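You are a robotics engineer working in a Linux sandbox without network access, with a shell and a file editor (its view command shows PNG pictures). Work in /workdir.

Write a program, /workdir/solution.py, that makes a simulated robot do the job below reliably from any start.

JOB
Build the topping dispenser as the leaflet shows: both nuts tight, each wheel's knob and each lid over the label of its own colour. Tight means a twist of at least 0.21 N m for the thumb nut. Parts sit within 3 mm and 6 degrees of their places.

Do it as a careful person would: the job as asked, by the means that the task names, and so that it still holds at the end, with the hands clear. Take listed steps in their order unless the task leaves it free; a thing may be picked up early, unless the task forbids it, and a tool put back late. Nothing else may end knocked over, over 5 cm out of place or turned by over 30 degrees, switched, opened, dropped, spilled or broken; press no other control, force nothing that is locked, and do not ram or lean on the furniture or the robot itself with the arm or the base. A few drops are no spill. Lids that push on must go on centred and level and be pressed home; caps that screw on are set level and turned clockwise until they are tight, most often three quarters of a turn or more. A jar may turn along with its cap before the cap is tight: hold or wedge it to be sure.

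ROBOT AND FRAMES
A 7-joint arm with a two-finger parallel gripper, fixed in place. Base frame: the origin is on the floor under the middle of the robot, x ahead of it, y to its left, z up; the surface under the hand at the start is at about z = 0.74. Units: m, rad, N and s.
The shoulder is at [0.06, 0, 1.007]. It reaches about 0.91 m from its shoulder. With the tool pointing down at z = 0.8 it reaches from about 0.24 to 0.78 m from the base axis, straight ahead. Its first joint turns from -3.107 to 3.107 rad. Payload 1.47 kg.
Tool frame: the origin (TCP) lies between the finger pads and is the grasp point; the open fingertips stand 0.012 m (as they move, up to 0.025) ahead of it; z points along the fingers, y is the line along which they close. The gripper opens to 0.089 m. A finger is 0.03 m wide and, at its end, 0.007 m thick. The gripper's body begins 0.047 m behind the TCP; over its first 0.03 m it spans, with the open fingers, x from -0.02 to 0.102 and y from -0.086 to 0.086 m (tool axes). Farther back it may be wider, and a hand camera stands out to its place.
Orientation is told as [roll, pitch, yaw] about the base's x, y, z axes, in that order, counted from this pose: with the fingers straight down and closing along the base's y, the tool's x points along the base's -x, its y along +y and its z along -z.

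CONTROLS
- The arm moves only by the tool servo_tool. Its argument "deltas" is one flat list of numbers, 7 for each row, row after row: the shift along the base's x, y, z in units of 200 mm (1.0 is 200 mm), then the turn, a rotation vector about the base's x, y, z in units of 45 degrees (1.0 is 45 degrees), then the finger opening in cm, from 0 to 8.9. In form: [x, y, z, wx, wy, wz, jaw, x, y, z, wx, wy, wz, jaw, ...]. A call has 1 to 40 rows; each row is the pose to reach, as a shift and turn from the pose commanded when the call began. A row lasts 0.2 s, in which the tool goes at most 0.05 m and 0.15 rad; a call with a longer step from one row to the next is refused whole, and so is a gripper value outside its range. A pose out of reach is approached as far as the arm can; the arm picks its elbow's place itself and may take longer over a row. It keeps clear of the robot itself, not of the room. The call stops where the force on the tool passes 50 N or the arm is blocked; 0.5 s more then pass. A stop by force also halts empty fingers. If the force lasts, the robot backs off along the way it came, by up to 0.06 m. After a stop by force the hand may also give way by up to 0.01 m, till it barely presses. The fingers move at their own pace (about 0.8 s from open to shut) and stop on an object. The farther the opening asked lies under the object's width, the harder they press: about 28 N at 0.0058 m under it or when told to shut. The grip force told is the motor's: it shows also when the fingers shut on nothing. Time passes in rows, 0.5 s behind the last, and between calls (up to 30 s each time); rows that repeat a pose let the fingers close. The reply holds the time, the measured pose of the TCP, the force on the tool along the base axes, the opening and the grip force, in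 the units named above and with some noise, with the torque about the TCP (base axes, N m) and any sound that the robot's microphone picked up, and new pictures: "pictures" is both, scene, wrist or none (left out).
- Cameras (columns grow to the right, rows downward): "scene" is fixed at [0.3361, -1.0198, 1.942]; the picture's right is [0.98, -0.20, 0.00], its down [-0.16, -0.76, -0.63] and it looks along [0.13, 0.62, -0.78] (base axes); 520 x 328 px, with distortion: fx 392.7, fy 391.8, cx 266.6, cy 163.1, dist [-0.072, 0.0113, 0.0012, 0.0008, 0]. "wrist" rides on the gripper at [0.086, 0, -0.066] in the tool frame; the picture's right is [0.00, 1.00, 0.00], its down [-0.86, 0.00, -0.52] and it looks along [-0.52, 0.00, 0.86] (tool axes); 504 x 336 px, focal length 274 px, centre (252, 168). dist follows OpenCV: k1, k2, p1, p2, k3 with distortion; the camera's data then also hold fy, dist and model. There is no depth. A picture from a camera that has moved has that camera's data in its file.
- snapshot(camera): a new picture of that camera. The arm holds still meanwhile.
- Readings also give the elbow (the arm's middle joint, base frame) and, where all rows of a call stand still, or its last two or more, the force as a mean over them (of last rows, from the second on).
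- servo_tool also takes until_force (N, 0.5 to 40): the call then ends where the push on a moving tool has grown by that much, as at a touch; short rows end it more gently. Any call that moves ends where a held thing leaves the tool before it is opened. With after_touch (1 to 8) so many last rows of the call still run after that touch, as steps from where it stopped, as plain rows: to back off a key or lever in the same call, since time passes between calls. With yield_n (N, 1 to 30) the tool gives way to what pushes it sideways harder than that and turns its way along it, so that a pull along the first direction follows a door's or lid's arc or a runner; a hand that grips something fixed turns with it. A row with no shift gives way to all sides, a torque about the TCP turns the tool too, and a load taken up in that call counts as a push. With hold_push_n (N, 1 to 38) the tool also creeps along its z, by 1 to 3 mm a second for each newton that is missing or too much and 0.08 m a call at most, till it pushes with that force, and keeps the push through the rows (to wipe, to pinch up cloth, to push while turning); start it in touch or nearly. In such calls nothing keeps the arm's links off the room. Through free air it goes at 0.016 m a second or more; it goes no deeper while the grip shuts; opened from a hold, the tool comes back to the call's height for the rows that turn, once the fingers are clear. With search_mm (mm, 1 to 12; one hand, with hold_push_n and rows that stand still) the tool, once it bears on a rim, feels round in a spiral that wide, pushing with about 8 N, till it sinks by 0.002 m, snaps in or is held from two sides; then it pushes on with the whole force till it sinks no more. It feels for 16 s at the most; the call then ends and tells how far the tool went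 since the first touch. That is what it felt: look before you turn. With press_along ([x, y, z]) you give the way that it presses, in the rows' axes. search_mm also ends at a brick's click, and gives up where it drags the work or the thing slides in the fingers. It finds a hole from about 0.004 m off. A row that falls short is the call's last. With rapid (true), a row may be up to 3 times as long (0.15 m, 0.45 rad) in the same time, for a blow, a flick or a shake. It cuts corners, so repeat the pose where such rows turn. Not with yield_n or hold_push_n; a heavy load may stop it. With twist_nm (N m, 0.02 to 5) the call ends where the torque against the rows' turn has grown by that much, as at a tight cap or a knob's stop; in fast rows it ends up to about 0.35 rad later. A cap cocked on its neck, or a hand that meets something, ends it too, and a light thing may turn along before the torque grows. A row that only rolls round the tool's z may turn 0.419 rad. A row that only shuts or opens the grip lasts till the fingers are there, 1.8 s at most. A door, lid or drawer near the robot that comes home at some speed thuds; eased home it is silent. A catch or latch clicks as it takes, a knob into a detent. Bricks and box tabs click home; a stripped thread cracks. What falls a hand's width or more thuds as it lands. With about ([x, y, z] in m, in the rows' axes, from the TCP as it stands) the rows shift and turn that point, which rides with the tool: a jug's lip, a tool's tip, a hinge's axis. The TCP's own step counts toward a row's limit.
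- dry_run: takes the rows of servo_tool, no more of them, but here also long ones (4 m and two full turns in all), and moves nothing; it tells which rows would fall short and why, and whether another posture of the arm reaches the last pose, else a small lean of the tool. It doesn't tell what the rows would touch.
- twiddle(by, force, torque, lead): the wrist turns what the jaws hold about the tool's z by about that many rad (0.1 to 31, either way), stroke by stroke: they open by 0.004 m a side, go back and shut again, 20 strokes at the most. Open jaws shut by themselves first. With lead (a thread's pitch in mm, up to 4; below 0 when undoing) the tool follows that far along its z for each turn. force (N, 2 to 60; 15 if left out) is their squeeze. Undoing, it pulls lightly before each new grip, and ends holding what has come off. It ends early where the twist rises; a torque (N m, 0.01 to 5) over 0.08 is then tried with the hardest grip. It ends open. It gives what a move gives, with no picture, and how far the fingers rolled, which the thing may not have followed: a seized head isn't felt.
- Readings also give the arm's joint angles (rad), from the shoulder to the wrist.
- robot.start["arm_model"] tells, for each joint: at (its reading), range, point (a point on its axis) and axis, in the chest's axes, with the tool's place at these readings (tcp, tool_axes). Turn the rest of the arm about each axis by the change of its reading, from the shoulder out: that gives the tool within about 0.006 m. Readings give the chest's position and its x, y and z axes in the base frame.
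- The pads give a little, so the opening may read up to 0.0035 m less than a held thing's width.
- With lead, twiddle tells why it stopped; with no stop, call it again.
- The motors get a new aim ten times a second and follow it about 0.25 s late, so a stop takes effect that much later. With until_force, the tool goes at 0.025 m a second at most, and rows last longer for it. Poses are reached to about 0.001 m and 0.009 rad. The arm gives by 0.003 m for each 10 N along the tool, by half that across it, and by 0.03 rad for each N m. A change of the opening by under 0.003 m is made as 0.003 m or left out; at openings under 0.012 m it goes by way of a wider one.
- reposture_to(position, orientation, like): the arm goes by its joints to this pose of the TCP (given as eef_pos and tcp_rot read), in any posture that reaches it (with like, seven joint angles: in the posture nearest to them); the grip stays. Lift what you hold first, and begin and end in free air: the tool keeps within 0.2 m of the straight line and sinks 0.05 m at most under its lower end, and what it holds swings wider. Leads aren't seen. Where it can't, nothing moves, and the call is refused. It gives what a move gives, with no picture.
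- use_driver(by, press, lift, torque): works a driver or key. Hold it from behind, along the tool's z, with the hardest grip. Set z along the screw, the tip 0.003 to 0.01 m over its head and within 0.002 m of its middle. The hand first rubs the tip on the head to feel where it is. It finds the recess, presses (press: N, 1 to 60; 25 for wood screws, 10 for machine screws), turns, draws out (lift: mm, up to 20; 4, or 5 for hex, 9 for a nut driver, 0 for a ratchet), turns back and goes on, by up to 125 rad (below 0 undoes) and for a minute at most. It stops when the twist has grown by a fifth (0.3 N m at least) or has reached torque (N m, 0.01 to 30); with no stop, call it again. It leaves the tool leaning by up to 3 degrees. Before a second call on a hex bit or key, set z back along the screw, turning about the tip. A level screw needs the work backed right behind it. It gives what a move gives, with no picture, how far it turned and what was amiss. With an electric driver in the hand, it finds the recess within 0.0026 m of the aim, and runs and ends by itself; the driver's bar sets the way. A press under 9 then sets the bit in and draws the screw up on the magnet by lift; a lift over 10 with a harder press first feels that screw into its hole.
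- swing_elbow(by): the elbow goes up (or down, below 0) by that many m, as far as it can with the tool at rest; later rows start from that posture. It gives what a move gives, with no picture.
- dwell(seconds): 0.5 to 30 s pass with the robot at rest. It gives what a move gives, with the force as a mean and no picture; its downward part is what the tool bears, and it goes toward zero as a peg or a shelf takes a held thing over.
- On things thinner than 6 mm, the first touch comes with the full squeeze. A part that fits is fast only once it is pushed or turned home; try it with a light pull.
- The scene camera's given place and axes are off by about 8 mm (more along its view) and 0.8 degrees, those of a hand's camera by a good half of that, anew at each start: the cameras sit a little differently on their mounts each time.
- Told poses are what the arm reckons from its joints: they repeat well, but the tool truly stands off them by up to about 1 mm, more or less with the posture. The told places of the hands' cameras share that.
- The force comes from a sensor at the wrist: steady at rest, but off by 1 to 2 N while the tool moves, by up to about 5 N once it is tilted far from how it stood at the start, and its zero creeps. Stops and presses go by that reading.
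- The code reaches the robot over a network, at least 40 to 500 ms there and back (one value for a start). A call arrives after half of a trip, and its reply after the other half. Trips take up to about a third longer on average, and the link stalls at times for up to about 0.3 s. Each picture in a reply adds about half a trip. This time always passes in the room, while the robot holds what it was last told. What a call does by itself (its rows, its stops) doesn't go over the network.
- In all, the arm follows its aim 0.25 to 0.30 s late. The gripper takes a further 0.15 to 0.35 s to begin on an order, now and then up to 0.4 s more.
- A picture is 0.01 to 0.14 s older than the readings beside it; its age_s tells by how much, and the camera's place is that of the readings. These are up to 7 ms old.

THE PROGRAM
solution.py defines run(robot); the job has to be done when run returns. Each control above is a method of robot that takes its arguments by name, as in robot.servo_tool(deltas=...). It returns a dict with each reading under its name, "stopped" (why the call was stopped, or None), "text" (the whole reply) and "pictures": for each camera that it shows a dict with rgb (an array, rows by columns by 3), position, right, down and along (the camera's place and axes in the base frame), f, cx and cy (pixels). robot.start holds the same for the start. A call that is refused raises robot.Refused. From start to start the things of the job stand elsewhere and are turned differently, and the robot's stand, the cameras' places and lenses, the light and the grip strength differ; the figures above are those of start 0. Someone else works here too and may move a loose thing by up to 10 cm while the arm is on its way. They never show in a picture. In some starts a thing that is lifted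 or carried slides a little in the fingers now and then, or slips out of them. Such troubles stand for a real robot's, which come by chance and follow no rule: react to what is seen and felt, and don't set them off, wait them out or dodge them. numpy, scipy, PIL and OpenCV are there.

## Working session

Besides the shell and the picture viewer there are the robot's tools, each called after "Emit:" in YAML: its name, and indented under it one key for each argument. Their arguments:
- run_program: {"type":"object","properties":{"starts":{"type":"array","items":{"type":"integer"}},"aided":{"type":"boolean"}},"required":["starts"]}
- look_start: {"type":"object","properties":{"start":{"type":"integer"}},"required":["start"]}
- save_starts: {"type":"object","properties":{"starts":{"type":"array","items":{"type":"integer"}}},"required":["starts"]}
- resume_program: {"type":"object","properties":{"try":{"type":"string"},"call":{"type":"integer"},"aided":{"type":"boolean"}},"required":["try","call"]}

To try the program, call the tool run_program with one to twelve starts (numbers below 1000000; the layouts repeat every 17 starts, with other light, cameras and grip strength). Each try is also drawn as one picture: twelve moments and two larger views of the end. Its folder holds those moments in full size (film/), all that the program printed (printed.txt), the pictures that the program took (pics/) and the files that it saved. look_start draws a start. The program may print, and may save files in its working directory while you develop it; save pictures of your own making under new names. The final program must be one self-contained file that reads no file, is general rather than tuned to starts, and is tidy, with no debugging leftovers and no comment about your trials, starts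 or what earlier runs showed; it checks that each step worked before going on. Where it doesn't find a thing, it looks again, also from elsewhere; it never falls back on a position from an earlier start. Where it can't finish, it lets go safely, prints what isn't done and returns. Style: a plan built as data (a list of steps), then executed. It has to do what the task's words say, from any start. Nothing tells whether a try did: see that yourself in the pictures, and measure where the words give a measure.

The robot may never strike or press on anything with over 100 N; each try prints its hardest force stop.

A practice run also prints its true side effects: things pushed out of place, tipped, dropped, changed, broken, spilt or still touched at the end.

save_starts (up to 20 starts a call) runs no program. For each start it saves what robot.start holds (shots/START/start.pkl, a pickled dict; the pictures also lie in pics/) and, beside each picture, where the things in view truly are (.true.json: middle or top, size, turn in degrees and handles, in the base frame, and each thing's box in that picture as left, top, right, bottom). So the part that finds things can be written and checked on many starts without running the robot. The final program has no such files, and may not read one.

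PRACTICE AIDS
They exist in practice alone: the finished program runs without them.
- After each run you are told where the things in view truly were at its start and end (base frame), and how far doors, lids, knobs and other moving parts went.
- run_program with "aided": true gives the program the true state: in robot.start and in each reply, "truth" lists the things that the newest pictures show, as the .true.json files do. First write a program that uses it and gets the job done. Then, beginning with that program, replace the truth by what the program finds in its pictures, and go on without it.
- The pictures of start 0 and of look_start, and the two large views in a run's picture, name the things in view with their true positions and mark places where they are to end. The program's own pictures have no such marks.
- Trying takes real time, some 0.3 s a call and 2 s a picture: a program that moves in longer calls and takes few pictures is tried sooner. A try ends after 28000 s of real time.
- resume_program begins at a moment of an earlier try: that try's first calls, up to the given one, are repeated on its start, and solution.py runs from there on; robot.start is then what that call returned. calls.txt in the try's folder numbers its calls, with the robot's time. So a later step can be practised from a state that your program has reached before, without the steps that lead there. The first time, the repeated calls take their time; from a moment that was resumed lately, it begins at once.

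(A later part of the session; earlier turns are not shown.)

Emit:
run_program:
  starts: [700,701,702,703,704,707,710,711,712,713,714,715]

```text
start 700: the program ran to its end; ended at 1164 s after 395 calls; force stops 0; side effects: none; picture: runs/033_start700/film.png
truly, at the start (base frame, m): dispenser stand middle [0.571, 0.013, 0.801], turned -93.0 degrees; crumb tray middle [0.512, -0.297, 0.748], turned -91.0 degrees; tray grate middle [0.608, -0.338, 0.749], turned -92.0 degrees; bridge plate middle [0.425, 0.089, 0.756], turned -96.0 degrees; chute middle [0.427, 0.413, 0.77], turned -119.0 degrees; purple paddle wheel middle [0.411, -0.251, 0.757], turned 49.0 degrees; hopper middle [0.725, 0.191, 0.789], turned -166.0 degrees; purple hopper lid middle [0.536, 0.253, 0.752], turned 178.0 degrees; chute middle [0.554, 0.341, 0.77], turned -102.0 degrees; orange paddle wheel middle [0.404, -0.493, 0.757], turned 111.0 degrees; hopper middle [0.703, 0.34, 0.789], turned 135.0 degrees; orange hopper lid middle [0.561, 0.429, 0.752], turned 69.0 degrees; chute middle [0.437, 0.311, 0.77], turned 152.0 degrees; green paddle wheel middle [0.725, -0.344, 0.757], turned 82.0 degrees; hopper middle [0.72, -0.081, 0.789], turned -54.0 degrees; green hopper lid middle [0.836, 0.319, 0.752], turned -147.0 degrees
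truly, at the end (base frame, m): dispenser stand middle [0.567, 0.012, 0.801], turned -94.0 degrees; crumb tray middle [0.575, 0.012, 0.762], turned -94.0 degrees; tray grate middle [0.575, 0.012, 0.767], turned -94.0 degrees; bridge plate middle [0.576, 0.011, 0.844], turned -94.0 degrees; chute middle [0.57, -0.068, 0.856], turned -94.0 degrees; purple paddle wheel middle [0.572, 0.093, 0.872], turned -94.0 degrees; hopper middle [0.582, 0.092, 0.927], turned -95.0 degrees; purple hopper lid middle [0.582, 0.092, 0.981], turned 85.0 degrees; chute middle [0.576, 0.012, 0.856], turned -94.0 degrees; orange paddle wheel middle [0.566, 0.013, 0.872], turned -94.0 degrees; hopper middle [0.57, -0.068, 0.927], turned 86.0 degrees; orange hopper lid middle [0.577, 0.012, 0.981], turned 86.0 degrees; chute middle [0.582, 0.091, 0.856], turned 86.0 degrees; green paddle wheel middle [0.56, -0.068, 0.872], turned -94.0 degrees; hopper middle [0.576, 0.012, 0.927], turned -94.0 degrees; green hopper lid middle [0.57, -0.068, 0.981], turned -94.0 degrees
The dispenser is built.

start 701: the program did not end by itself; ended at 200 s after 81 calls; force stops 0; side effects: none; picture: runs/033_start701/film.png
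truly, at the start (base frame, m): dispenser stand middle [0.448, -0.324, 0.801], turned -93.0 degrees; crumb tray middle [0.397, -0.636, 0.748], turned -95.0 degrees; tray grate middle [0.48, -0.637, 0.749], turned -94.0 degrees; bridge plate middle [0.321, -0.306, 0.756], turned 84.0 degrees; chute middle [0.444, 0.161, 0.77], turned -84.0 degrees; purple paddle wheel middle [0.555, -0.662, 0.757], turned -14.0 degrees; hopper middle [0.59, 0.018, 0.789], turned 157.0 degrees; purple hopper lid middle [0.306, -0.084, 0.752], turned 179.0 degrees; chute middle [0.676, 0.12, 0.77], turned -55.0 degrees; orange paddle wheel middle [0.266, -0.674, 0.757], turned 60.0 degrees; hopper middle [0.59, -0.185, 0.789], turned 7.0 degrees; orange hopper lid middle [0.477, -0.015, 0.752], turned -101.0 degrees; chute middle [0.57, -0.077, 0.77], turned -1.0 degrees; green paddle wheel middle [0.312, -0.55, 0.757], turned -48.0 degrees; hopper middle [0.584, -0.314, 0.789], turned -131.0 degrees; green hopper lid middle [0.347, 0.035, 0.752], turned -141.0 degrees
truly, at the end (base frame, m): dispenser stand middle [0.448, -0.324, 0.801], turned -93.0 degrees; crumb tray middle [0.397, -0.635, 0.748], turned -95.0 degrees; tray grate middle [0.48, -0.637, 0.749], turned -94.0 degrees; bridge plate middle [0.321, -0.306, 0.756], turned 84.0 degrees; chute middle [0.444, 0.161, 0.77], turned -84.0 degrees; purple paddle wheel middle [0.555, -0.662, 0.757], turned -14.0 degrees; hopper middle [0.59, 0.018, 0.789], turned 157.0 degrees; purple hopper lid middle [0.306, -0.084, 0.752], turned 179.0 degrees; chute middle [0.676, 0.12, 0.77], turned -55.0 degrees; orange paddle wheel middle [0.266, -0.674, 0.757], turned 60.0 degrees; hopper middle [0.59, -0.185, 0.789], turned 7.0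 degrees; orange hopper lid middle [0.477, -0.015, 0.752], turned -101.0 degrees; chute middle [0.57, -0.077, 0.77], turned -1.0 degrees; green paddle wheel middle [0.312, -0.55, 0.757], turned -48.0 degrees; hopper middle [0.584, -0.314, 0.789], turned -131.0 degrees; green hopper lid middle [0.347, 0.035, 0.752], turned -141.0 degrees
mount the crumb tray: the part slipped out of the fingers

start 702: the program ran to its end; ended at 1592 s after 473 calls; force stops 0; side effects: none; picture: runs/033_start702/film.png
truly, at the start (base frame, m): dispenser stand middle [0.569, 0.089, 0.801], turned -89.0 degrees; crumb tray middle [0.589, -0.253, 0.748], turned -86.0 degrees; tray grate middle [0.772, -0.286, 0.749], turned 173.0 degrees; bridge plate middle [0.407, 0.061, 0.756], turned -82.0 degrees; chute middle [0.345, 0.475, 0.77], turned 47.0 degrees; purple paddle wheel middle [0.483, -0.267, 0.757], turned 111.0 degrees; hopper middle [0.643, 0.533, 0.789], turned -173.0 degrees; purple hopper lid middle [0.37, 0.29, 0.752], turned 142.0 degrees; chute middle [0.385, 0.388, 0.77], turned 11.0 degrees; orange paddle wheel middle [0.482, -0.418, 0.757], turned -167.0 degrees; hopper middle [0.754, 0.348, 0.789], turned 25.0 degrees; orange hopper lid middle [0.553, 0.486, 0.752], turned 34.0 degrees; chute middle [0.695, 0.169, 0.77], turned 163.0 degrees; green paddle wheel middle [0.462, -0.152, 0.757], turned -112.0 degrees; hopper middle [0.636, 0.366, 0.789], turned -112.0 degrees; green hopper lid middle [0.479, 0.326, 0.752], turned 57.0 degrees
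truly, at the end (base frame, m): dispenser stand middle [0.569, 0.089, 0.801], turned -89.0 degrees; crumb tray middle [0.577, 0.089, 0.762], turned -89.0 degrees; tray grate middle [0.577, 0.088, 0.767], turned -88.0 degrees; bridge plate middle [0.577, 0.089, 0.844], turned -89.0 degrees; chute middle [0.579, 0.009, 0.856], turned -89.0 degrees; purple paddle wheel middle [0.568, 0.169, 0.872], turned -89.0 degrees; hopper middle [0.579, 0.008, 0.927], turned 91.0 degrees; purple hopper lid middle [0.577, 0.169, 0.981], turned 91.0 degrees; chute middle [0.576, 0.169, 0.856], turned -89.0 degrees; orange paddle wheel middle [0.568, 0.088, 0.872], turned -89.0 degrees; hopper middle [0.577, 0.089, 0.927], turned 91.0 degrees; orange hopper lid middle [0.578, 0.089, 0.981], turned -89.0 degrees; chute middle [0.577, 0.089, 0.856], turned 91.0 degrees; green paddle wheel middle [0.569, 0.008, 0.872], turned -89.0 degrees; hopper middle [0.576, 0.169, 0.927], turned -89.0 degrees; green hopper lid middle [0.579, 0.008, 0.981], turned 91.0 degrees
mount the grate: the grate was not between the fingers
mount the grate: the grate cannot be taken as it lies
mount the left hopper: the part slipped out of the fingers
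The dispenser is built.

start 703: the program ran to its end; ended at 1527 s after 454 calls; force stops 0; side effects: none; picture: runs/033_start703/film.png
truly, at the start (base frame, m): dispenser stand middle [0.462, 0.014, 0.801], turned -93.0 degrees; crumb tray middle [0.427, -0.294, 0.748], turned 84.0 degrees; tray grate middle [0.541, -0.365, 0.749], turned 103.0 degrees; bridge plate middle [0.313, 0.01, 0.756], turned -105.0 degrees; chute middle [0.414, 0.472, 0.77], turned -13.0 degrees; purple paddle wheel middle [0.292, -0.29, 0.757], turned -77.0 degrees; hopper middle [0.674, 0.414, 0.789], turned -91.0 degrees; purple hopper lid middle [0.593, 0.031, 0.752], turned -11.0 degrees; chute middle [0.425, 0.327, 0.77], turned 92.0 degrees; orange paddle wheel middle [0.331, -0.435, 0.757], turned -172.0 degrees; hopper middle [0.56, 0.333, 0.789], turned -94.0 degrees; orange hopper lid middle [0.501, 0.463, 0.752], turned -79.0 degrees; chute middle [0.384, 0.248, 0.77], turned -80.0 degrees; green paddle wheel middle [0.34, -0.216, 0.757], turned -103.0 degrees; hopper middle [0.532, 0.235, 0.789], turned -102.0 degrees; green hopper lid middle [0.687, 0.3, 0.752], turned -89.0 degrees
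truly, at the end (base frame, m): dispenser stand middle [0.462, 0.014, 0.801], turned -93.0 degrees; crumb tray middle [0.47, 0.013, 0.762], turned 87.0 degrees; tray grate middle [0.47, 0.013, 0.767], turned 86.0 degrees; bridge plate middle [0.47, 0.013, 0.844], turned -94.0 degrees; chute middle [0.475, 0.092, 0.856], turned -94.0 degrees; purple paddle wheel middle [0.466, 0.093, 0.872], turned -94.0 degrees; hopper middle [0.465, -0.067, 0.927], turned -93.0 degrees; purple hopper lid middle [0.476, 0.092, 0.981], turned 86.0 degrees; chute middle [0.465, -0.067, 0.856], turned 86.0 degrees; orange paddle wheel middle [0.462, 0.014, 0.872], turned -93.0 degrees; hopper middle [0.471, 0.012, 0.927], turned -94.0 degrees; orange hopper lid middle [0.471, 0.012, 0.981], turned -94.0 degrees; chute middle [0.47, 0.013, 0.856], turned -94.0 degrees; green paddle wheel middle [0.457, -0.067, 0.872], turned -94.0 degrees; hopper middle [0.476, 0.092, 0.927], turned -94.0 degrees; green hopper lid middle [0.465, -0.067, 0.981], turned -93.0 degrees
mount the middle paddle wheel: the part slipped out of the fingers
mount the right paddle wheel: the paddle wheel is not where it was
The dispenser is built.

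start 704: the program ran to its end; ended at 2221 s after 786 calls; force stops 0; side effects: none; picture: runs/033_start704/film.png
truly, at the start (base frame, m): dispenser stand middle [0.574, 0.067, 0.801], turned -98.0 degrees; crumb tray middle [0.569, -0.305, 0.748], turned -90.0 degrees; tray grate middle [0.762, -0.288, 0.749], turned -11.0 degrees; bridge plate middle [0.425, 0.077, 0.756], turned -92.0 degrees; chute middle [0.498, 0.455, 0.77], turned 75.0 degrees; purple paddle wheel middle [0.434, -0.289, 0.757], turned -95.0 degrees; hopper middle [0.701, 0.404, 0.789], turned -174.0 degrees; purple hopper lid middle [0.761, 0.276, 0.752], turned 141.0 degrees; chute middle [0.448, 0.383, 0.77], turned -100.0 degrees; orange paddle wheel middle [0.451, -0.437, 0.757], turned 148.0 degrees; hopper middle [0.583, 0.417, 0.789], turned 97.0 degrees; orange hopper lid middle [0.812, 0.384, 0.752], turned -90.0 degrees; chute middle [0.464, 0.285, 0.77], turned -91.0 degrees; green paddle wheel middle [0.479, -0.19, 0.757], turned 164.0 degrees; hopper middle [0.553, 0.299, 0.789], turned -87.0 degrees; green hopper lid middle [0.757, 0.107, 0.752], turned -16.0 degrees
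truly, at the end (base frame, m): dispenser stand middle [0.567, 0.072, 0.801], turned -101.0 degrees; crumb tray middle [0.575, 0.07, 0.762], turned -101.0 degrees; tray grate middle [0.576, 0.071, 0.767], turned 79.0 degrees; bridge plate middle [0.429, 0.078, 0.756], turned -93.0 degrees; chute middle [0.498, 0.455, 0.77], turned 75.0 degrees; purple paddle wheel middle [0.434, -0.289, 0.757], turned -95.0 degrees; hopper middle [0.701, 0.404, 0.789], turned -174.0 degrees; purple hopper lid middle [0.761, 0.276, 0.752], turned 141.0 degrees; chute middle [0.448, 0.383, 0.77], turned -100.0 degrees; orange paddle wheel middle [0.451, -0.437, 0.757], turned 148.0 degrees; hopper middle [0.583, 0.417, 0.789], turned 97.0 degrees; orange hopper lid middle [0.825, 0.35, 0.752], turned -88.0 degrees; chute middle [0.464, 0.285, 0.77], turned -91.0 degrees; green paddle wheel middle [0.479, -0.19, 0.757], turned 164.0 degrees; hopper middle [0.553, 0.299, 0.789], turned -87.0 degrees; green hopper lid middle [0.591, -0.213, 0.752], turned -100.0 degrees
bring forward the parts behind the stand: the lid could not be reached: the hand met something
bring forward the parts behind the stand: the lid could not be reached: the hand met something
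bring forward the parts behind the stand: the lid could not be reached: the hand met something
bring forward the parts behind the stand: the lid could not be reached: the hand met something
mount the bridge plate: the stand is not where it was
mount the bridge plate: the stand is not where it was
mount the bridge plate: the stand is not where it was
mount the bridge plate: the stand is not where it was
mount the bridge plate: the stand is not where it was
mount the bridge plate: the stand is not where it was
mount the bridge plate: the stand is not where it was
mount the bridge plate: the stand is not where it was
Not done: mount the bridge plate; find the bridge plate's empty rest; mount the left thumb nut; mount the right thumb nut; mount the left chute; mount the middle chute; mount the right chute; mount the left paddle wheel; mount the middle paddle wheel; mount the right paddle wheel; mount the left hopper; mount the middle hopper; mount the right hopper; mount the left lid; mount the middle lid; mount the right lid; inspect the dispenser.

start 707: the program ran to its end; ended at 1594 s after 514 calls; force stops 0; side effects: none; picture: runs/033_start707/film.png
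truly, at the start (base frame, m): dispenser stand middle [0.501, -0.221, 0.801], turned -132.0 degrees; crumb tray middle [0.326, -0.501, 0.748], turned -126.0 degrees; tray grate middle [0.407, -0.558, 0.749], turned 53.0 degrees; bridge plate middle [0.358, -0.154, 0.755], turned -146.0 degrees; chute middle [0.881, -0.02, 0.77], turned 0.0 degrees; purple paddle wheel middle [0.252, -0.41, 0.757], turned -157.0 degrees; hopper middle [0.81, 0.067, 0.789], turned -88.0 degrees; purple hopper lid middle [0.661, -0.279, 0.752], turned 68.0 degrees; chute middle [0.508, 0.061, 0.77], turned -8.0 degrees; orange paddle wheel middle [0.174, -0.341, 0.757], turned 127.0 degrees; hopper middle [0.83, -0.167, 0.789], turned 14.0 degrees; orange hopper lid middle [0.699, 0.184, 0.752], turned 163.0 degrees; chute middle [0.584, 0.004, 0.77], turned -117.0 degrees; green paddle wheel middle [0.542, -0.421, 0.757], turned 45.0 degrees; hopper middle [0.753, -0.059, 0.789], turned 6.0 degrees; green hopper lid middle [0.628, 0.115, 0.752], turned -117.0 degrees
truly, at the end (base frame, m): dispenser stand middle [0.501, -0.221, 0.801], turned -132.0 degrees; crumb tray middle [0.507, -0.227, 0.762], turned -132.0 degrees; tray grate middle [0.507, -0.226, 0.767], turned 47.0 degrees; bridge plate middle [0.507, -0.226, 0.844], turned -133.0 degrees; chute middle [0.454, -0.285, 0.856], turned 47.0 degrees; purple paddle wheel middle [0.556, -0.161, 0.872], turned -132.0 degrees; hopper middle [0.454, -0.285, 0.927], turned -133.0 degrees; purple hopper lid middle [0.563, -0.167, 0.981], turned 48.0 degrees; chute middle [0.507, -0.226, 0.856], turned -132.0 degrees; orange paddle wheel middle [0.501, -0.22, 0.872], turned -132.0 degrees; hopper middle [0.562, -0.167, 0.927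], turned 48.0 degrees; orange hopper lid middle [0.508, -0.226, 0.981], turned 48.0 degrees; chute middle [0.562, -0.167, 0.856], turned -132.0 degrees; green paddle wheel middle [0.447, -0.279, 0.872], turned -133.0 degrees; hopper middle [0.508, -0.226, 0.927], turned 48.0 degrees; green hopper lid middle [0.454, -0.285, 0.981], turned -133.0 degrees
The dispenser is built.

start 710: the program ran to its end; ended at 1298 s after 382 calls; force stops 0; side effects: none; picture: runs/033_start710/film.png
truly, at the start (base frame, m): dispenser stand middle [0.343, -0.383, 0.801], turned -143.0 degrees; crumb tray middle [0.024, -0.592, 0.748], turned -142.0 degrees; tray grate middle [0.117, -0.632, 0.749], turned -146.0 degrees; bridge plate middle [0.249, -0.28, 0.756], turned -143.0 degrees; chute middle [0.759, -0.431, 0.77], turned -49.0 degrees; purple paddle wheel middle [0.042, -0.483, 0.757], turned 123.0 degrees; hopper middle [0.579, -0.027, 0.789], turned -131.0 degrees; purple hopper lid middle [0.379, -0.55, 0.752], turned 72.0 degrees; chute middle [0.5, -0.097, 0.77], turned 153.0 degrees; orange paddle wheel middle [-0.118, -0.559, 0.757], turned 157.0 degrees; hopper middle [0.645, -0.356, 0.789], turned 23.0 degrees; orange hopper lid middle [0.662, -0.158, 0.752], turned -51.0 degrees; chute middle [0.421, -0.14, 0.77], turned -135.0 degrees; green paddle wheel middle [0.027, -0.394, 0.757], turned 45.0 degrees; hopper middle [0.69, -0.258, 0.789], turned 128.0 degrees; green hopper lid middle [0.544, -0.24, 0.752], turned -9.0 degrees
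truly, at the end (base frame, m): dispenser stand middle [0.343, -0.383, 0.801], turned -143.0 degrees; crumb tray middle [0.348, -0.389, 0.762], turned -143.0 degrees; tray grate middle [0.348, -0.389, 0.767], turned -143.0 degrees; bridge plate middle [0.349, -0.389, 0.844], turned -143.0 degrees; chute middle [0.285, -0.437, 0.856], turned 37.0 degrees; purple paddle wheel middle [0.407, -0.335, 0.872], turned -143.0 degrees; hopper middle [0.349, -0.389, 0.927], turned -143.0 degrees; purple hopper lid middle [0.413, -0.342, 0.981], turned 37.0 degrees; chute middle [0.349, -0.389, 0.856], turned -143.0 degrees; orange paddle wheel middle [0.343, -0.383, 0.872], turned -143.0 degrees; hopper middle [0.285, -0.437, 0.927], turned 37.0 degrees; orange hopper lid middle [0.35, -0.389, 0.981], turned -143.0 degrees; chute middle [0.413, -0.341, 0.856], turned -143.0 degrees; green paddle wheel middle [0.28, -0.43, 0.872], turned -143.0 degrees; hopper middle [0.413, -0.342, 0.927], turned 37.0 degrees; green hopper lid middle [0.284, -0.437, 0.981], turned 37.0 degrees
The dispenser is built.

start 711: the program ran to its end; ended at 1345 s after 417 calls; force stops 0; side effects: none; picture: runs/033_start711/film.png
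truly, at the start (base frame, m): dispenser stand middle [0.579, -0.049, 0.801], turned -101.0 degrees; crumb tray middle [0.516, -0.386, 0.748], turned -106.0 degrees; tray grate middle [0.695, -0.426, 0.749], turned -11.0 degrees; bridge plate middle [0.456, -0.022, 0.756], turned -100.0 degrees; chute middle [0.524, 0.41, 0.77], turned 144.0 degrees; purple paddle wheel middle [0.415, -0.34, 0.757], turned 86.0 degrees; hopper middle [0.868, 0.314, 0.789], turned -82.0 degrees; purple hopper lid middle [0.732, -0.047, 0.752], turned 2.0 degrees; chute middle [0.659, 0.204, 0.77], turned -145.0 degrees; orange paddle wheel middle [0.373, -0.447, 0.757], turned -126.0 degrees; hopper middle [0.729, 0.293, 0.789], turned 132.0 degrees; orange hopper lid middle [0.63, 0.342, 0.752], turned -4.0 degrees; chute middle [0.558, 0.242, 0.77], turned -87.0 degrees; green paddle wheel middle [0.43, -0.27, 0.757], turned -97.0 degrees; hopper middle [0.748, 0.111, 0.789], turned 174.0 degrees; green hopper lid middle [0.834, 0.196, 0.752], turned 103.0 degrees
truly, at the end (base frame, m): dispenser stand middle [0.577, -0.049, 0.801], turned -101.0 degrees; crumb tray middle [0.585, -0.051, 0.762], turned -101.0 degrees; tray grate middle [0.584, -0.051, 0.767], turned 79.0 degrees; bridge plate middle [0.585, -0.051, 0.844], turned -101.0 degrees; chute middle [0.602, 0.027, 0.856], turned 79.0 degrees; purple paddle wheel middle [0.592, 0.029, 0.872], turned -101.0 degrees; hopper middle [0.57, -0.13, 0.927], turned -101.0 degrees; purple hopper lid middle [0.602, 0.027, 0.981], turned 79.0 degrees; chute middle [0.57, -0.13, 0.856], turned -101.0 degrees; orange paddle wheel middle [0.576, -0.049, 0.872], turned -101.0 degrees; hopper middle [0.586, -0.052, 0.927], turned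 78.0 degrees; orange hopper lid middle [0.586, -0.052, 0.981], turned -102.0 degrees; chute middle [0.585, -0.051, 0.856], turned -101.0 degrees; green paddle wheel middle [0.56, -0.127, 0.872], turned -101.0 degrees; hopper middle [0.602, 0.027, 0.927], turned -101.0 degrees; green hopper lid middle [0.571, -0.13, 0.981], turned 79.0 degrees
The dispenser is built.

start 712: the program ran to its end; ended at 1170 s after 371 calls; force stops 0; side effects: none; picture: runs/033_start712/film.png
truly, at the start (base frame, m): dispenser stand middle [0.476, 0.024, 0.801], turned -100.0 degrees; crumb tray middle [0.382, -0.278, 0.748], turned -103.0 degrees; tray grate middle [0.474, -0.321, 0.749], turned -92.0 degrees; bridge plate middle [0.348, 0.078, 0.756], turned -102.0 degrees; chute middle [0.439, 0.509, 0.77], turned 48.0 degrees; hopper middle [0.711, 0.413, 0.789], turned 14.0 degrees; purple hopper lid middle [0.625, 0.314, 0.752], turned -38.0 degrees; chute middle [0.582, 0.226, 0.77], turned 3.0 degrees; orange paddle wheel middle [0.311, -0.462, 0.757], turned -58.0 degrees; hopper middle [0.714, 0.208, 0.789], turned -159.0 degrees; orange hopper lid middle [0.601, 0.446, 0.752], turned 172.0 degrees; chute middle [0.36, 0.306, 0.77], turned 49.0 degrees; green paddle wheel middle [0.258, -0.324, 0.757], turned 84.0 degrees; hopper middle [0.66, 0.014, 0.789], turned -22.0 degrees; green hopper lid middle [0.476, 0.336, 0.752], turned -163.0 degrees; thumb nut middle [0.663, -0.264, 0.748], turned -76.0 degrees
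truly, at the end (base frame, m): dispenser stand middle [0.476, 0.024, 0.801], turned -100.0 degrees; crumb tray middle [0.484, 0.022, 0.762], turned -100.0 degrees; tray grate middle [0.485, 0.022, 0.767], turned -100.0 degrees; bridge plate middle [0.484, 0.021, 0.844], turned -100.0 degrees; chute middle [0.484, 0.022, 0.856], turned 80.0 degrees; purple paddle wheel middle [0.489, 0.103, 0.872], turned -100.0 degrees; hopper middle [0.47, -0.057, 0.927], turned 80.0 degrees; purple hopper lid middle [0.499, 0.101, 0.981], turned -100.0 degrees; chute middle [0.47, -0.057, 0.856], turned -100.0 degrees; orange paddle wheel middle [0.475, 0.024, 0.872], turned -100.0 degrees; hopper middle [0.499, 0.101, 0.927], turned -100.0 degrees; orange hopper lid middle [0.485, 0.022, 0.981], turned 80.0 degrees; chute middle [0.498, 0.101, 0.856], turned 80.0 degrees; green paddle wheel middle [0.462, -0.055, 0.872], turned -100.0 degrees; hopper middle [0.485, 0.022, 0.927], turned 80.0 degrees; green hopper lid middle [0.47, -0.056, 0.981], turned 80.0 degrees
The dispenser is built.

start 713: the program ran to its end; ended at 1234 s after 384 calls; force stops 0; side effects: none; picture: runs/033_start713/film.png
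truly, at the start (base frame, m): dispenser stand middle [0.588, 0.048, 0.801], turned -96.0 degrees; crumb tray middle [0.604, -0.324, 0.748], turned -70.0 degrees; tray grate middle [0.737, -0.311, 0.749], turned -79.0 degrees; bridge plate middle [0.425, 0.008, 0.756], turned -83.0 degrees; chute middle [0.431, 0.489, 0.77], turned -150.0 degrees; purple paddle wheel middle [0.428, -0.272, 0.757], turned -50.0 degrees; hopper middle [0.632, 0.426, 0.789], turned -89.0 degrees; purple hopper lid middle [0.591, 0.297, 0.752], turned -84.0 degrees; chute middle [0.417, 0.376, 0.77], turned 147.0 degrees; orange paddle wheel middle [0.463, -0.355, 0.757], turned -88.0 degrees; hopper middle [0.691, 0.33, 0.789], turned 44.0 degrees; orange hopper lid middle [0.526, 0.491, 0.752], turned 146.0 degrees; chute middle [0.418, 0.282, 0.77], turned -100.0 degrees; green paddle wheel middle [0.446, -0.459, 0.757], turned 154.0 degrees; hopper middle [0.856, 0.333, 0.789], turned 113.0 degrees; green hopper lid middle [0.515, 0.387, 0.752], turned -88.0 degrees
truly, at the end (base frame, m): dispenser stand middle [0.588, 0.048, 0.801], turned -96.0 degrees; crumb tray middle [0.595, 0.048, 0.762], turned -96.0 degrees; tray grate middle [0.595, 0.047, 0.767], turned 84.0 degrees; bridge plate middle [0.596, 0.048, 0.844], turned -96.0 degrees; chute middle [0.587, -0.032, 0.856], turned 84.0 degrees; purple paddle wheel middle [0.597, 0.127, 0.872], turned -96.0 degrees; hopper middle [0.587, -0.032, 0.927], turned -97.0 degrees; purple hopper lid middle [0.605, 0.126, 0.981], turned -96.0 degrees; chute middle [0.605, 0.127, 0.856], turned 84.0 degrees; orange paddle wheel middle [0.586, 0.049, 0.872], turned -96.0 degrees; hopper middle [0.596, 0.047, 0.927], turned 83.0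 degrees; orange hopper lid middle [0.596, 0.047, 0.981], turned 83.0 degrees; chute middle [0.596, 0.047, 0.856], turned -96.0 degrees; hopper middle [0.605, 0.126, 0.927], turned 84.0 degrees; green hopper lid middle [0.588, -0.033, 0.981], turned -97.0 degrees; thumb nut middle [0.613, 0.195, 0.856], turned 24.0 degrees
The dispenser is built.

start 714: the program ran to its end; ended at 1551 s after 459 calls; force stops 0; side effects: none; picture: runs/033_start714/film.png
truly, at the start (base frame, m): dispenser stand middle [0.502, -0.001, 0.801], turned -80.0 degrees; crumb tray middle [0.544, -0.352, 0.748], turned -80.0 degrees; tray grate middle [0.654, -0.372, 0.749], turned -63.0 degrees; bridge plate middle [0.387, -0.041, 0.756], turned -79.0 degrees; chute middle [0.308, 0.403, 0.77], turned -67.0 degrees; purple paddle wheel middle [0.553, -0.56, 0.757], turned 179.0 degrees; hopper middle [0.521, 0.353, 0.789], turned 9.0 degrees; purple hopper lid middle [0.639, 0.061, 0.752], turned -55.0 degrees; chute middle [0.616, 0.294, 0.77], turned 116.0 degrees; orange paddle wheel middle [0.44, -0.467, 0.757], turned -76.0 degrees; hopper middle [0.344, 0.203, 0.789], turned -2.0 degrees; orange hopper lid middle [0.718, 0.437, 0.752], turned -143.0 degrees; chute middle [0.326, 0.293, 0.77], turned 4.0 degrees; green paddle wheel middle [0.438, -0.32, 0.757], turned -27.0 degrees; hopper middle [0.489, 0.229, 0.789], turned -86.0 degrees; green hopper lid middle [0.415, 0.345, 0.752], turned -79.0 degrees
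truly, at the end (base frame, m): dispenser stand middle [0.502, -0.001, 0.801], turned -80.0 degrees; crumb tray middle [0.51, 0.0, 0.762], turned 100.0 degrees; tray grate middle [0.511, 0.0, 0.767], turned -79.0 degrees; bridge plate middle [0.511, 0.001, 0.844], turned -80.0 degrees; chute middle [0.512, 0.001, 0.856], turned -80.0 degrees; purple paddle wheel middle [0.489, 0.078, 0.872], turned -80.0 degrees; hopper middle [0.497, 0.08, 0.927], turned -80.0 degrees; purple hopper lid middle [0.498, 0.08, 0.981], turned -80.0 degrees; chute middle [0.497, 0.079, 0.856], turned 100.0 degrees; orange paddle wheel middle [0.503, 0.0, 0.872], turned -80.0 degrees; hopper middle [0.526, -0.077, 0.927], turned -80.0 degrees; orange hopper lid middle [0.512, 0.002, 0.981], turned 100.0 degrees; chute middle [0.526, -0.078, 0.856], turned -80.0 degrees; green paddle wheel middle [0.517, -0.079, 0.872], turned -80.0 degrees; hopper middle [0.512, 0.002, 0.927], turned -80.0 degrees; green hopper lid middle [0.526, -0.077, 0.981], turned -80.0 degrees
mount the crumb tray: the part slipped out of the fingers
mount the right paddle wheel: the part slipped out of the fingers
The dispenser is built.

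start 715: the program ran to its end; ended at 1370 s after 421 calls; force stops 0; side effects: none; picture: runs/033_start715/film.png
truly, at the start (base frame, m): dispenser stand middle [0.502, -0.023, 0.801], turned -86.0 degrees; crumb tray middle [0.488, -0.381, 0.748], turned -83.0 degrees; tray grate middle [0.751, -0.398, 0.749], turned 76.0 degrees; bridge plate middle [0.384, -0.046, 0.756], turned -85.0 degrees; chute middle [0.737, 0.346, 0.77], turned -58.0 degrees; purple paddle wheel middle [0.383, -0.387, 0.757], turned -92.0 degrees; hopper middle [0.645, 0.211, 0.789], turned 138.0 degrees; purple hopper lid middle [0.65, 0.046, 0.752], turned -121.0 degrees; chute middle [0.485, 0.396, 0.77], turned -169.0 degrees; orange paddle wheel middle [0.391, -0.496, 0.757], turned 45.0 degrees; hopper middle [0.558, 0.296, 0.789], turned -81.0 degrees; orange hopper lid middle [0.343, 0.386, 0.752], turned -146.0 degrees; chute middle [0.363, 0.18, 0.77], turned -107.0 degrees; green paddle wheel middle [0.367, -0.277, 0.757], turned 161.0 degrees; hopper middle [0.53, 0.208, 0.789], turned 162.0 degrees; green hopper lid middle [0.34, 0.298, 0.752], turned -85.0 degrees
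truly, at the end (base frame, m): dispenser stand middle [0.501, -0.023, 0.801], turned -86.0 degrees; crumb tray middle [0.509, -0.022, 0.762], turned -86.0 degrees; tray grate middle [0.51, -0.022, 0.767], turned 94.0 degrees; bridge plate middle [0.51, -0.023, 0.844], turned -86.0 degrees; chute middle [0.516, -0.102, 0.856], turned -86.0 degrees; purple paddle wheel middle [0.495, 0.057, 0.872], turned -86.0 degrees; hopper middle [0.504, 0.058, 0.927], turned 94.0 degrees; purple hopper lid middle [0.504, 0.057, 0.981], turned -86.0 degrees; chute middle [0.504, 0.057, 0.856], turned 94.0 degrees; orange paddle wheel middle [0.502, -0.023, 0.872], turned -86.0 degrees; hopper middle [0.51, -0.022, 0.927], turned -86.0 degrees; orange hopper lid middle [0.511, -0.022, 0.981], turned 94.0 degrees; chute middle [0.51, -0.023, 0.856], turned -86.0 degrees; green paddle wheel middle [0.505, -0.102, 0.872], turned -86.0 degrees; hopper middle [0.516, -0.102, 0.927], turned 94.0 degrees; green hopper lid middle [0.516, -0.102, 0.981], turned -86.0 degrees
The dispenser is built.
```

```bash
cd /workdir; ls -la runs/033_start701; cat runs/033_start701/printed.txt; tail -8 runs/033_start701/note.txt | cut -c1-250; tail -4 runs/033_start701/calls.txt; grep -c ok /tmp/fall_after.txt; grep FAIL /tmp/fall_after.txt; free -m
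```

```text
total 8476
drwxr-xr-x   4 agent agent    4096 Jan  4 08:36 .
drwxr-xr-x 144 agent agent    4096 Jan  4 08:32 ..
-rw-r--r--   1 agent agent    1737 Jan  1  1970 calls.txt
drwxr-xr-x   2 agent agent    4096 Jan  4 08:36 film
-rw-r--r--   1 agent agent 1725985 Jan  1  1970 film.png
-rw-r--r--   1 agent agent 6797028 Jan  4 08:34 log.pkl
-rw-r--r--   1 agent agent    1359 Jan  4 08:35 note.txt
drwxr-xr-x   2 agent agent    4096 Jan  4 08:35 pics
-rw-r--r--   1 agent agent      58 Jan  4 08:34 printed.txt
-rw-r--r--   1 agent agent  120469 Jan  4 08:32 solution.py
mount the crumb tray: the part slipped out of the fingers
[57]   fit crumb tray [-0.8 -0.2 -0. ] [0.  0.  0.1] 0.84 | in stand (313.9,-35.6,-0.0) yaw 177.6 tilt 0.0
[58]   feel short -0.2 [0.2 0.5 0.2] [0.  0.  0.1] contact_force: [0.1, 0.3, -0.1]
[60] TROUBLE the part slipped out of the fingers
[60]  RECOVER crumb tray (398.1,-610.5,813.9) yaw -95.4 tilt 0.0 0.0481
[60] TROUBLE the crumb tray fell
[61]   straighten [-1.213, 0.986, 0.339, 0.827, -0.288, 1.365, 0.705]
[63]  SEARCH [ 0.396 -0.635  0.793]
[81]   review gone [] new [] missing ['crumb tray']
78 194.6 s servo_tool
79 195.8 s servo_tool
80 197.8 s servo_tool
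81 199.1 s servo_tool
103
25 paddle wheel 90 [-0.1  -0.09] r0.43 top-150 FAIL the paddle wheel cannot be taken as it lies 52s 
               total        used        free      shared  buff/cache   available
Mem:            3984         409        3085          13         736        3575
Swap:              0           0           0
```

```bash
cd /workdir && grep -n "CONFIRMED grate" -A75 runs/033_start704/note.txt | cut -d- -f2- | cut -c1-260 | grep -v "weigh\|  fit \|grip\|picked"
```

```text
0.7  0.2  0.8] [ 0.5 -0.   0.2]
[79]  PARK lid (757.7,106.4,740.2) yaw 164.0 tilt 0.0 to (591.1,-213.3,740.2) yaw 80.0 tilt 0.0
[79]  pick lid (757.7,106.4,740.2) yaw 164.0 tilt 0.0 cost 0.0 w 0.02 polar [ 0.151  0.706  0.778 -0.093  0.     0.   ]
[82]   feel short -0.2 [-0.1  0.2  0.2] [-0.   0.  -0.1] contact_force: [-0.1, -0.1, 0.4]
[88]   feel short 1.6 [-0.2 -0.4 -1.6] [-0.2 -0.2  0.1] contact_force: [-0.4, 0.1, 0.9] | stopped in row 10: the force on the tool changed by as much as was asked; the commanded pose now lies on the row's line, as far along as the tool got
[90]   lowered (591.3,-212.9,740.2) yaw 79.9 tilt 0.0
[90]  PARK lid (813.4,383.3,740.2) yaw 89.5 tilt 0.0 to (671.1,-333.3,740.2) yaw 40.0 tilt 0.0
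[90]  pick lid (813.4,383.3,740.2) yaw 89.5 tilt 0.0 cost 0.0 w 0.02 polar [ 0.461  0.832  0.779 -0.578  0.553 -0.848]
[90]   straighten [0.017, 0.504, -0.457, 1.777, 0.264, 0.915, 0.67]
[95]   !! servo_tool 264.8 [0.8032, 0.3629, 0.804] contact_force: [1.9, 1.2, 0.0] | the forearm leant on something, up to 23 N | stops so far: 1 | stopped in row 12: the arm was blocked; the commanded pose is now the measured one
[95]   feel short 25.6 [ 17.7   2.3 -19.4] [-0.5  0.7 -0.5] contact_force: [1.9, 1.2, 0.0] | the forearm leant on something, up to 23 N | stops so far: 1 | stopped in row 12: the arm was blocked; the commanded pose is now the measured one
[95] TROUBLE the lid could not be reached: the hand met something
[95]  RECOVER None (803.2,362.9,804.0) yaw 60.5 tilt 58.7 0.0288
[96]   !! servo_tool 266.5 [0.7849, 0.3338, 0.8646] contact_force: [1.9, 1.3, 0.2] | the forearm leant on something, up to 6 N | stops so far: 1
[96]   straighten [0.026, 1.0, 0.538, 1.271, 0.979, 0.33, -1.731]
[98]  SEARCH [0.813 0.383 0.753]
[116]   review gone [] new [] missing ['lid']
[124]   FOUND lid 0 0.00 [813. 384. 753.] t0
[124]  PARK lid (812.7,383.7,740.2) yaw 89.4 tilt 0.0 to (671.1,-333.3,740.2) yaw 40.0 tilt 0.0
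[124]  pick lid (812.7,383.7,740.2) yaw 89.4 tilt 0.0 cost 0.0 w 0.02 polar [ 0.461  0.832  0.779 -0.575  0.551 -0.849]
[124]   straighten [0.349, 1.1, 0.332, 0.648, -0.298, 1.422, -1.84]
[129]   !! servo_tool 372.6 [0.805, 0.3628, 0.8035] contact_force: [1.6, 0.9, 0.3] | the forearm leant on something, up to 27 N | stops so far: 2 | stopped in row 14: the arm was blocked (forearm on something outside); the commanded pose is now the measured on
[129]   feel short 24.7 [ 17.7   4.3 -18.5] [-0.6  0.5 -0.3] contact_force: [1.6, 0.9, 0.3] | the forearm leant on something, up to 27 N | stops so far: 2 | stopped in row 14: the arm was blocked (forearm on something outside); the commanded pose is now the me
[129] TROUBLE the lid could not be reached: the hand met something
[129]  RECOVER None (805.0,362.8,803.5) yaw 60.8 tilt 58.5 0.0291
[130]   !! servo_tool 374.2 [0.787, 0.3336, 0.863] contact_force: [1.8, 1.2, 0.5] | the forearm leant on something, up to 5 N | stops so far: 2
[130]   straighten [0.024, 1.011, 0.534, 1.253, 0.942, 0.349, -1.703]
[132]  SEARCH [0.812 0.384 0.753]
[150]   review gone [] new [] missing ['lid']
[158]   FOUND lid 0 0.00 [813. 384. 753.] t0
[158]  PUSH lid (812.8,383.7,740.2) yaw -90.4 tilt 0.0 to (827.9,325.7,740.2) yaw -90.4 tilt 0.0
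[158]   straighten [0.356, 1.107, 0.325, 0.632, -0.297, 1.431, -1.838]
[163]   !! servo_tool 474.8 [0.8062, 0.3453, 0.81] contact_force: [1.3, 1.0, 0.5] | the forearm leant on something, up to 28 N | stops so far: 3 | stopped in row 14: the arm was blocked (forearm on something outside); the commanded pose is now the measured one
[163]   feel short 19.3 [ 11.7   1.8 -15.9] [-0.3  0.5 -0.2] contact_force: [1.3, 1.0, 0.5] | the forearm leant on something, up to 28 N | stops so far: 3 | stopped in row 14: the arm was blocked (forearm on something outside); the commanded pose is now the me
[163] TROUBLE the lid could not be reached: the hand met something
[163]  RECOVER None (806.2,345.3,810.0) yaw 41.9 tilt 50.5 0.0163
[164]   straighten [0.124, 0.906, 0.433, 1.424, 0.452, 0.04, -0.918]
[166]  SEARCH [0.812 0.384 0.753]
[184]   review gone [] new [] missing ['lid']
[192]   FOUND lid 0 0.00 [813. 384. 753.] t0
[192]  PUSH lid (812.8,383.9,740.2) yaw -90.5 tilt 0.0 to (827.9,325.8,740.2) yaw -90.5 tilt 0.0
[192]   straighten [0.349, 1.117, 0.351, 0.618, -0.318, 1.442, -1.841]
[197]   !! servo_tool 578.2 [0.781, 0.3563, 0.7863] contact_force: [1.2, 1.0, 0.1] | the forearm leant on something, up to 15 N | stops so far: 3
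[197]   feel short 2.7 [ 3.3  0.8 -1.5] [-0.2 -0.2 -0.3] contact_force: [1.2, 1.0, 0.1] | the forearm leant on something, up to 15 N | stops so far: 3
[198]   !! servo_tool 580.5 [0.7855, 0.3553, 0.7895] contact_force: [1.6, 1.0, 0.1] | the forearm leant on something, up to 42 N | hardest press of base, trunk or arm so far: 31 N | stops so far: 4 | stopped in row 7: the arm was blocked; the commanded pose is
[198]   feel short 33.2 [ 26.4   4.5 -20.2] [-0.6  0.9 -0.2] contact_force: [1.6, 1.0, 0.1] | the forearm leant on something, up to 42 N | hardest press of base, trunk or arm so far: 31 N | stops so far: 4 | stopped in row 7: the arm was blocked; the commanded
[199]   !! servo_tool 584.0 [0.8, 0.3002, 0.7677] contact_force: [0.9, 4.2, 5.2] | the forearm leant on something, up to 28 N | hardest press of base, trunk or arm so far: 31 N | stops so far: 4
[199]   push (5,) {} [-41.6  41.9 -15.4] [0.4 0.4 0.1] contact_force: [0.9, 4.2, 5.2] | the forearm leant on something, up to 28 N | hardest press of base, trunk or arm so far: 31 N | stops so far: 4
[200]   !! servo_tool 585.7 [0.7828, 0.2716, 0.8267] contact_force: [1.4, 1.0, 0.3] | hardest press of base, trunk or arm so far: 31 N | stops so far: 4
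[200]  SEARCH [0.828 0.325 0.753]
[201]   !! servo_tool 590.7 [0.4535, 0.4398, 1.0497] contact_force: [0.4, 0.1, 0.3] | hardest press of base, trunk or arm so far: 31 N | stops so far: 4
[202]   !! servo_tool 592.7 [0.4531, 0.4408, 1.0503] contact_force: [0.2, 0.3, 0.4] | mean force: [0.19, 0.25, 0.39] | hardest press of base, trunk or arm so far: 31 N | stops so far: 4
[203]   !! servo_tool 593.9 [0.4531, 0.4408, 1.0503] contact_force: [0.2, 0.3, 0.4] | mean force: [0.19, 0.25, 0.36] | hardest press of base, trunk or arm so far: 31 N | stops so far: 4
[204]   !! servo_tool 595.8 [0.5682, 0.4055, 1.0508] contact_force: [0.2, 0.3, 0.7] | hardest press of base, trunk or arm so far: 31 N | stops so far: 4
[205]   !! servo_tool 597.0 [0.5685, 0.4049, 1.0502] contact_force: [0.2, 0.0, 0.6] | mean force: [0.23, 0.19, 0.49] | hardest press of base, trunk or arm so far: 31 N | stops so far: 4
[206]   !! servo_tool 599.1 [0.5157, 0.2707, 1.0497] contact_force: [0.3, 0.4, 0.4] | hardest press of base, trunk or arm so far: 31 N | stops so far: 4
[207]   !! servo_tool 600.3 [0.5157, 0.2713, 1.0498] contact_force: [0.1, 0.2, 0.5] | mean force: [0.24, 0.22, 0.3] | hardest press of base, trunk or arm so far: 31 N | stops so far: 4
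[208]   !! servo_tool 602.5 [0.6148, 0.2023, 1.0504] contact_force: [0.2, 0.2, 0.2] | hardest press of base, trunk or arm so far: 31 N | stops so far: 4
[209]   !! servo_tool 603.6 [0.6145, 0.2026, 1.0506] contact_force: [0.0, 0.2, 0.2] | mean force: [0.1, 0.25, 0.25] | hardest press of base, trunk or arm so far: 31 N | stops so far: 4
[210]   !! servo_tool 609.2 [0.649, 0.0322, 1.0505] contact_force: [-0.3, 0.0, 0.6] | hardest press of base, trunk or arm so far: 31 N | stops so far: 4
[211]   !! servo_tool 611.7 [0.6495, -0.0226, 1.0507] contact_force: [-0.2, -0.1, 0.8] | hardest press of base, trunk or arm so far: 31 N | stops so far: 4
[212]   !! servo_tool 612.9 [0.6494, -0.0227, 1.0507] contact_force: [-0.2, -0.1, 0.7] | mean force: [-0.28, -0.25, 0.7] | hardest press of base, trunk or arm so far: 31 N | stops so far: 4
[213]   !! servo_tool 614.9 [0.7041, 0.0844, 1.0513] contact_force: [-0.5, -0.5, 0.6] | hardest press of base, trunk or arm so far: 31 N | stops so far: 4
```

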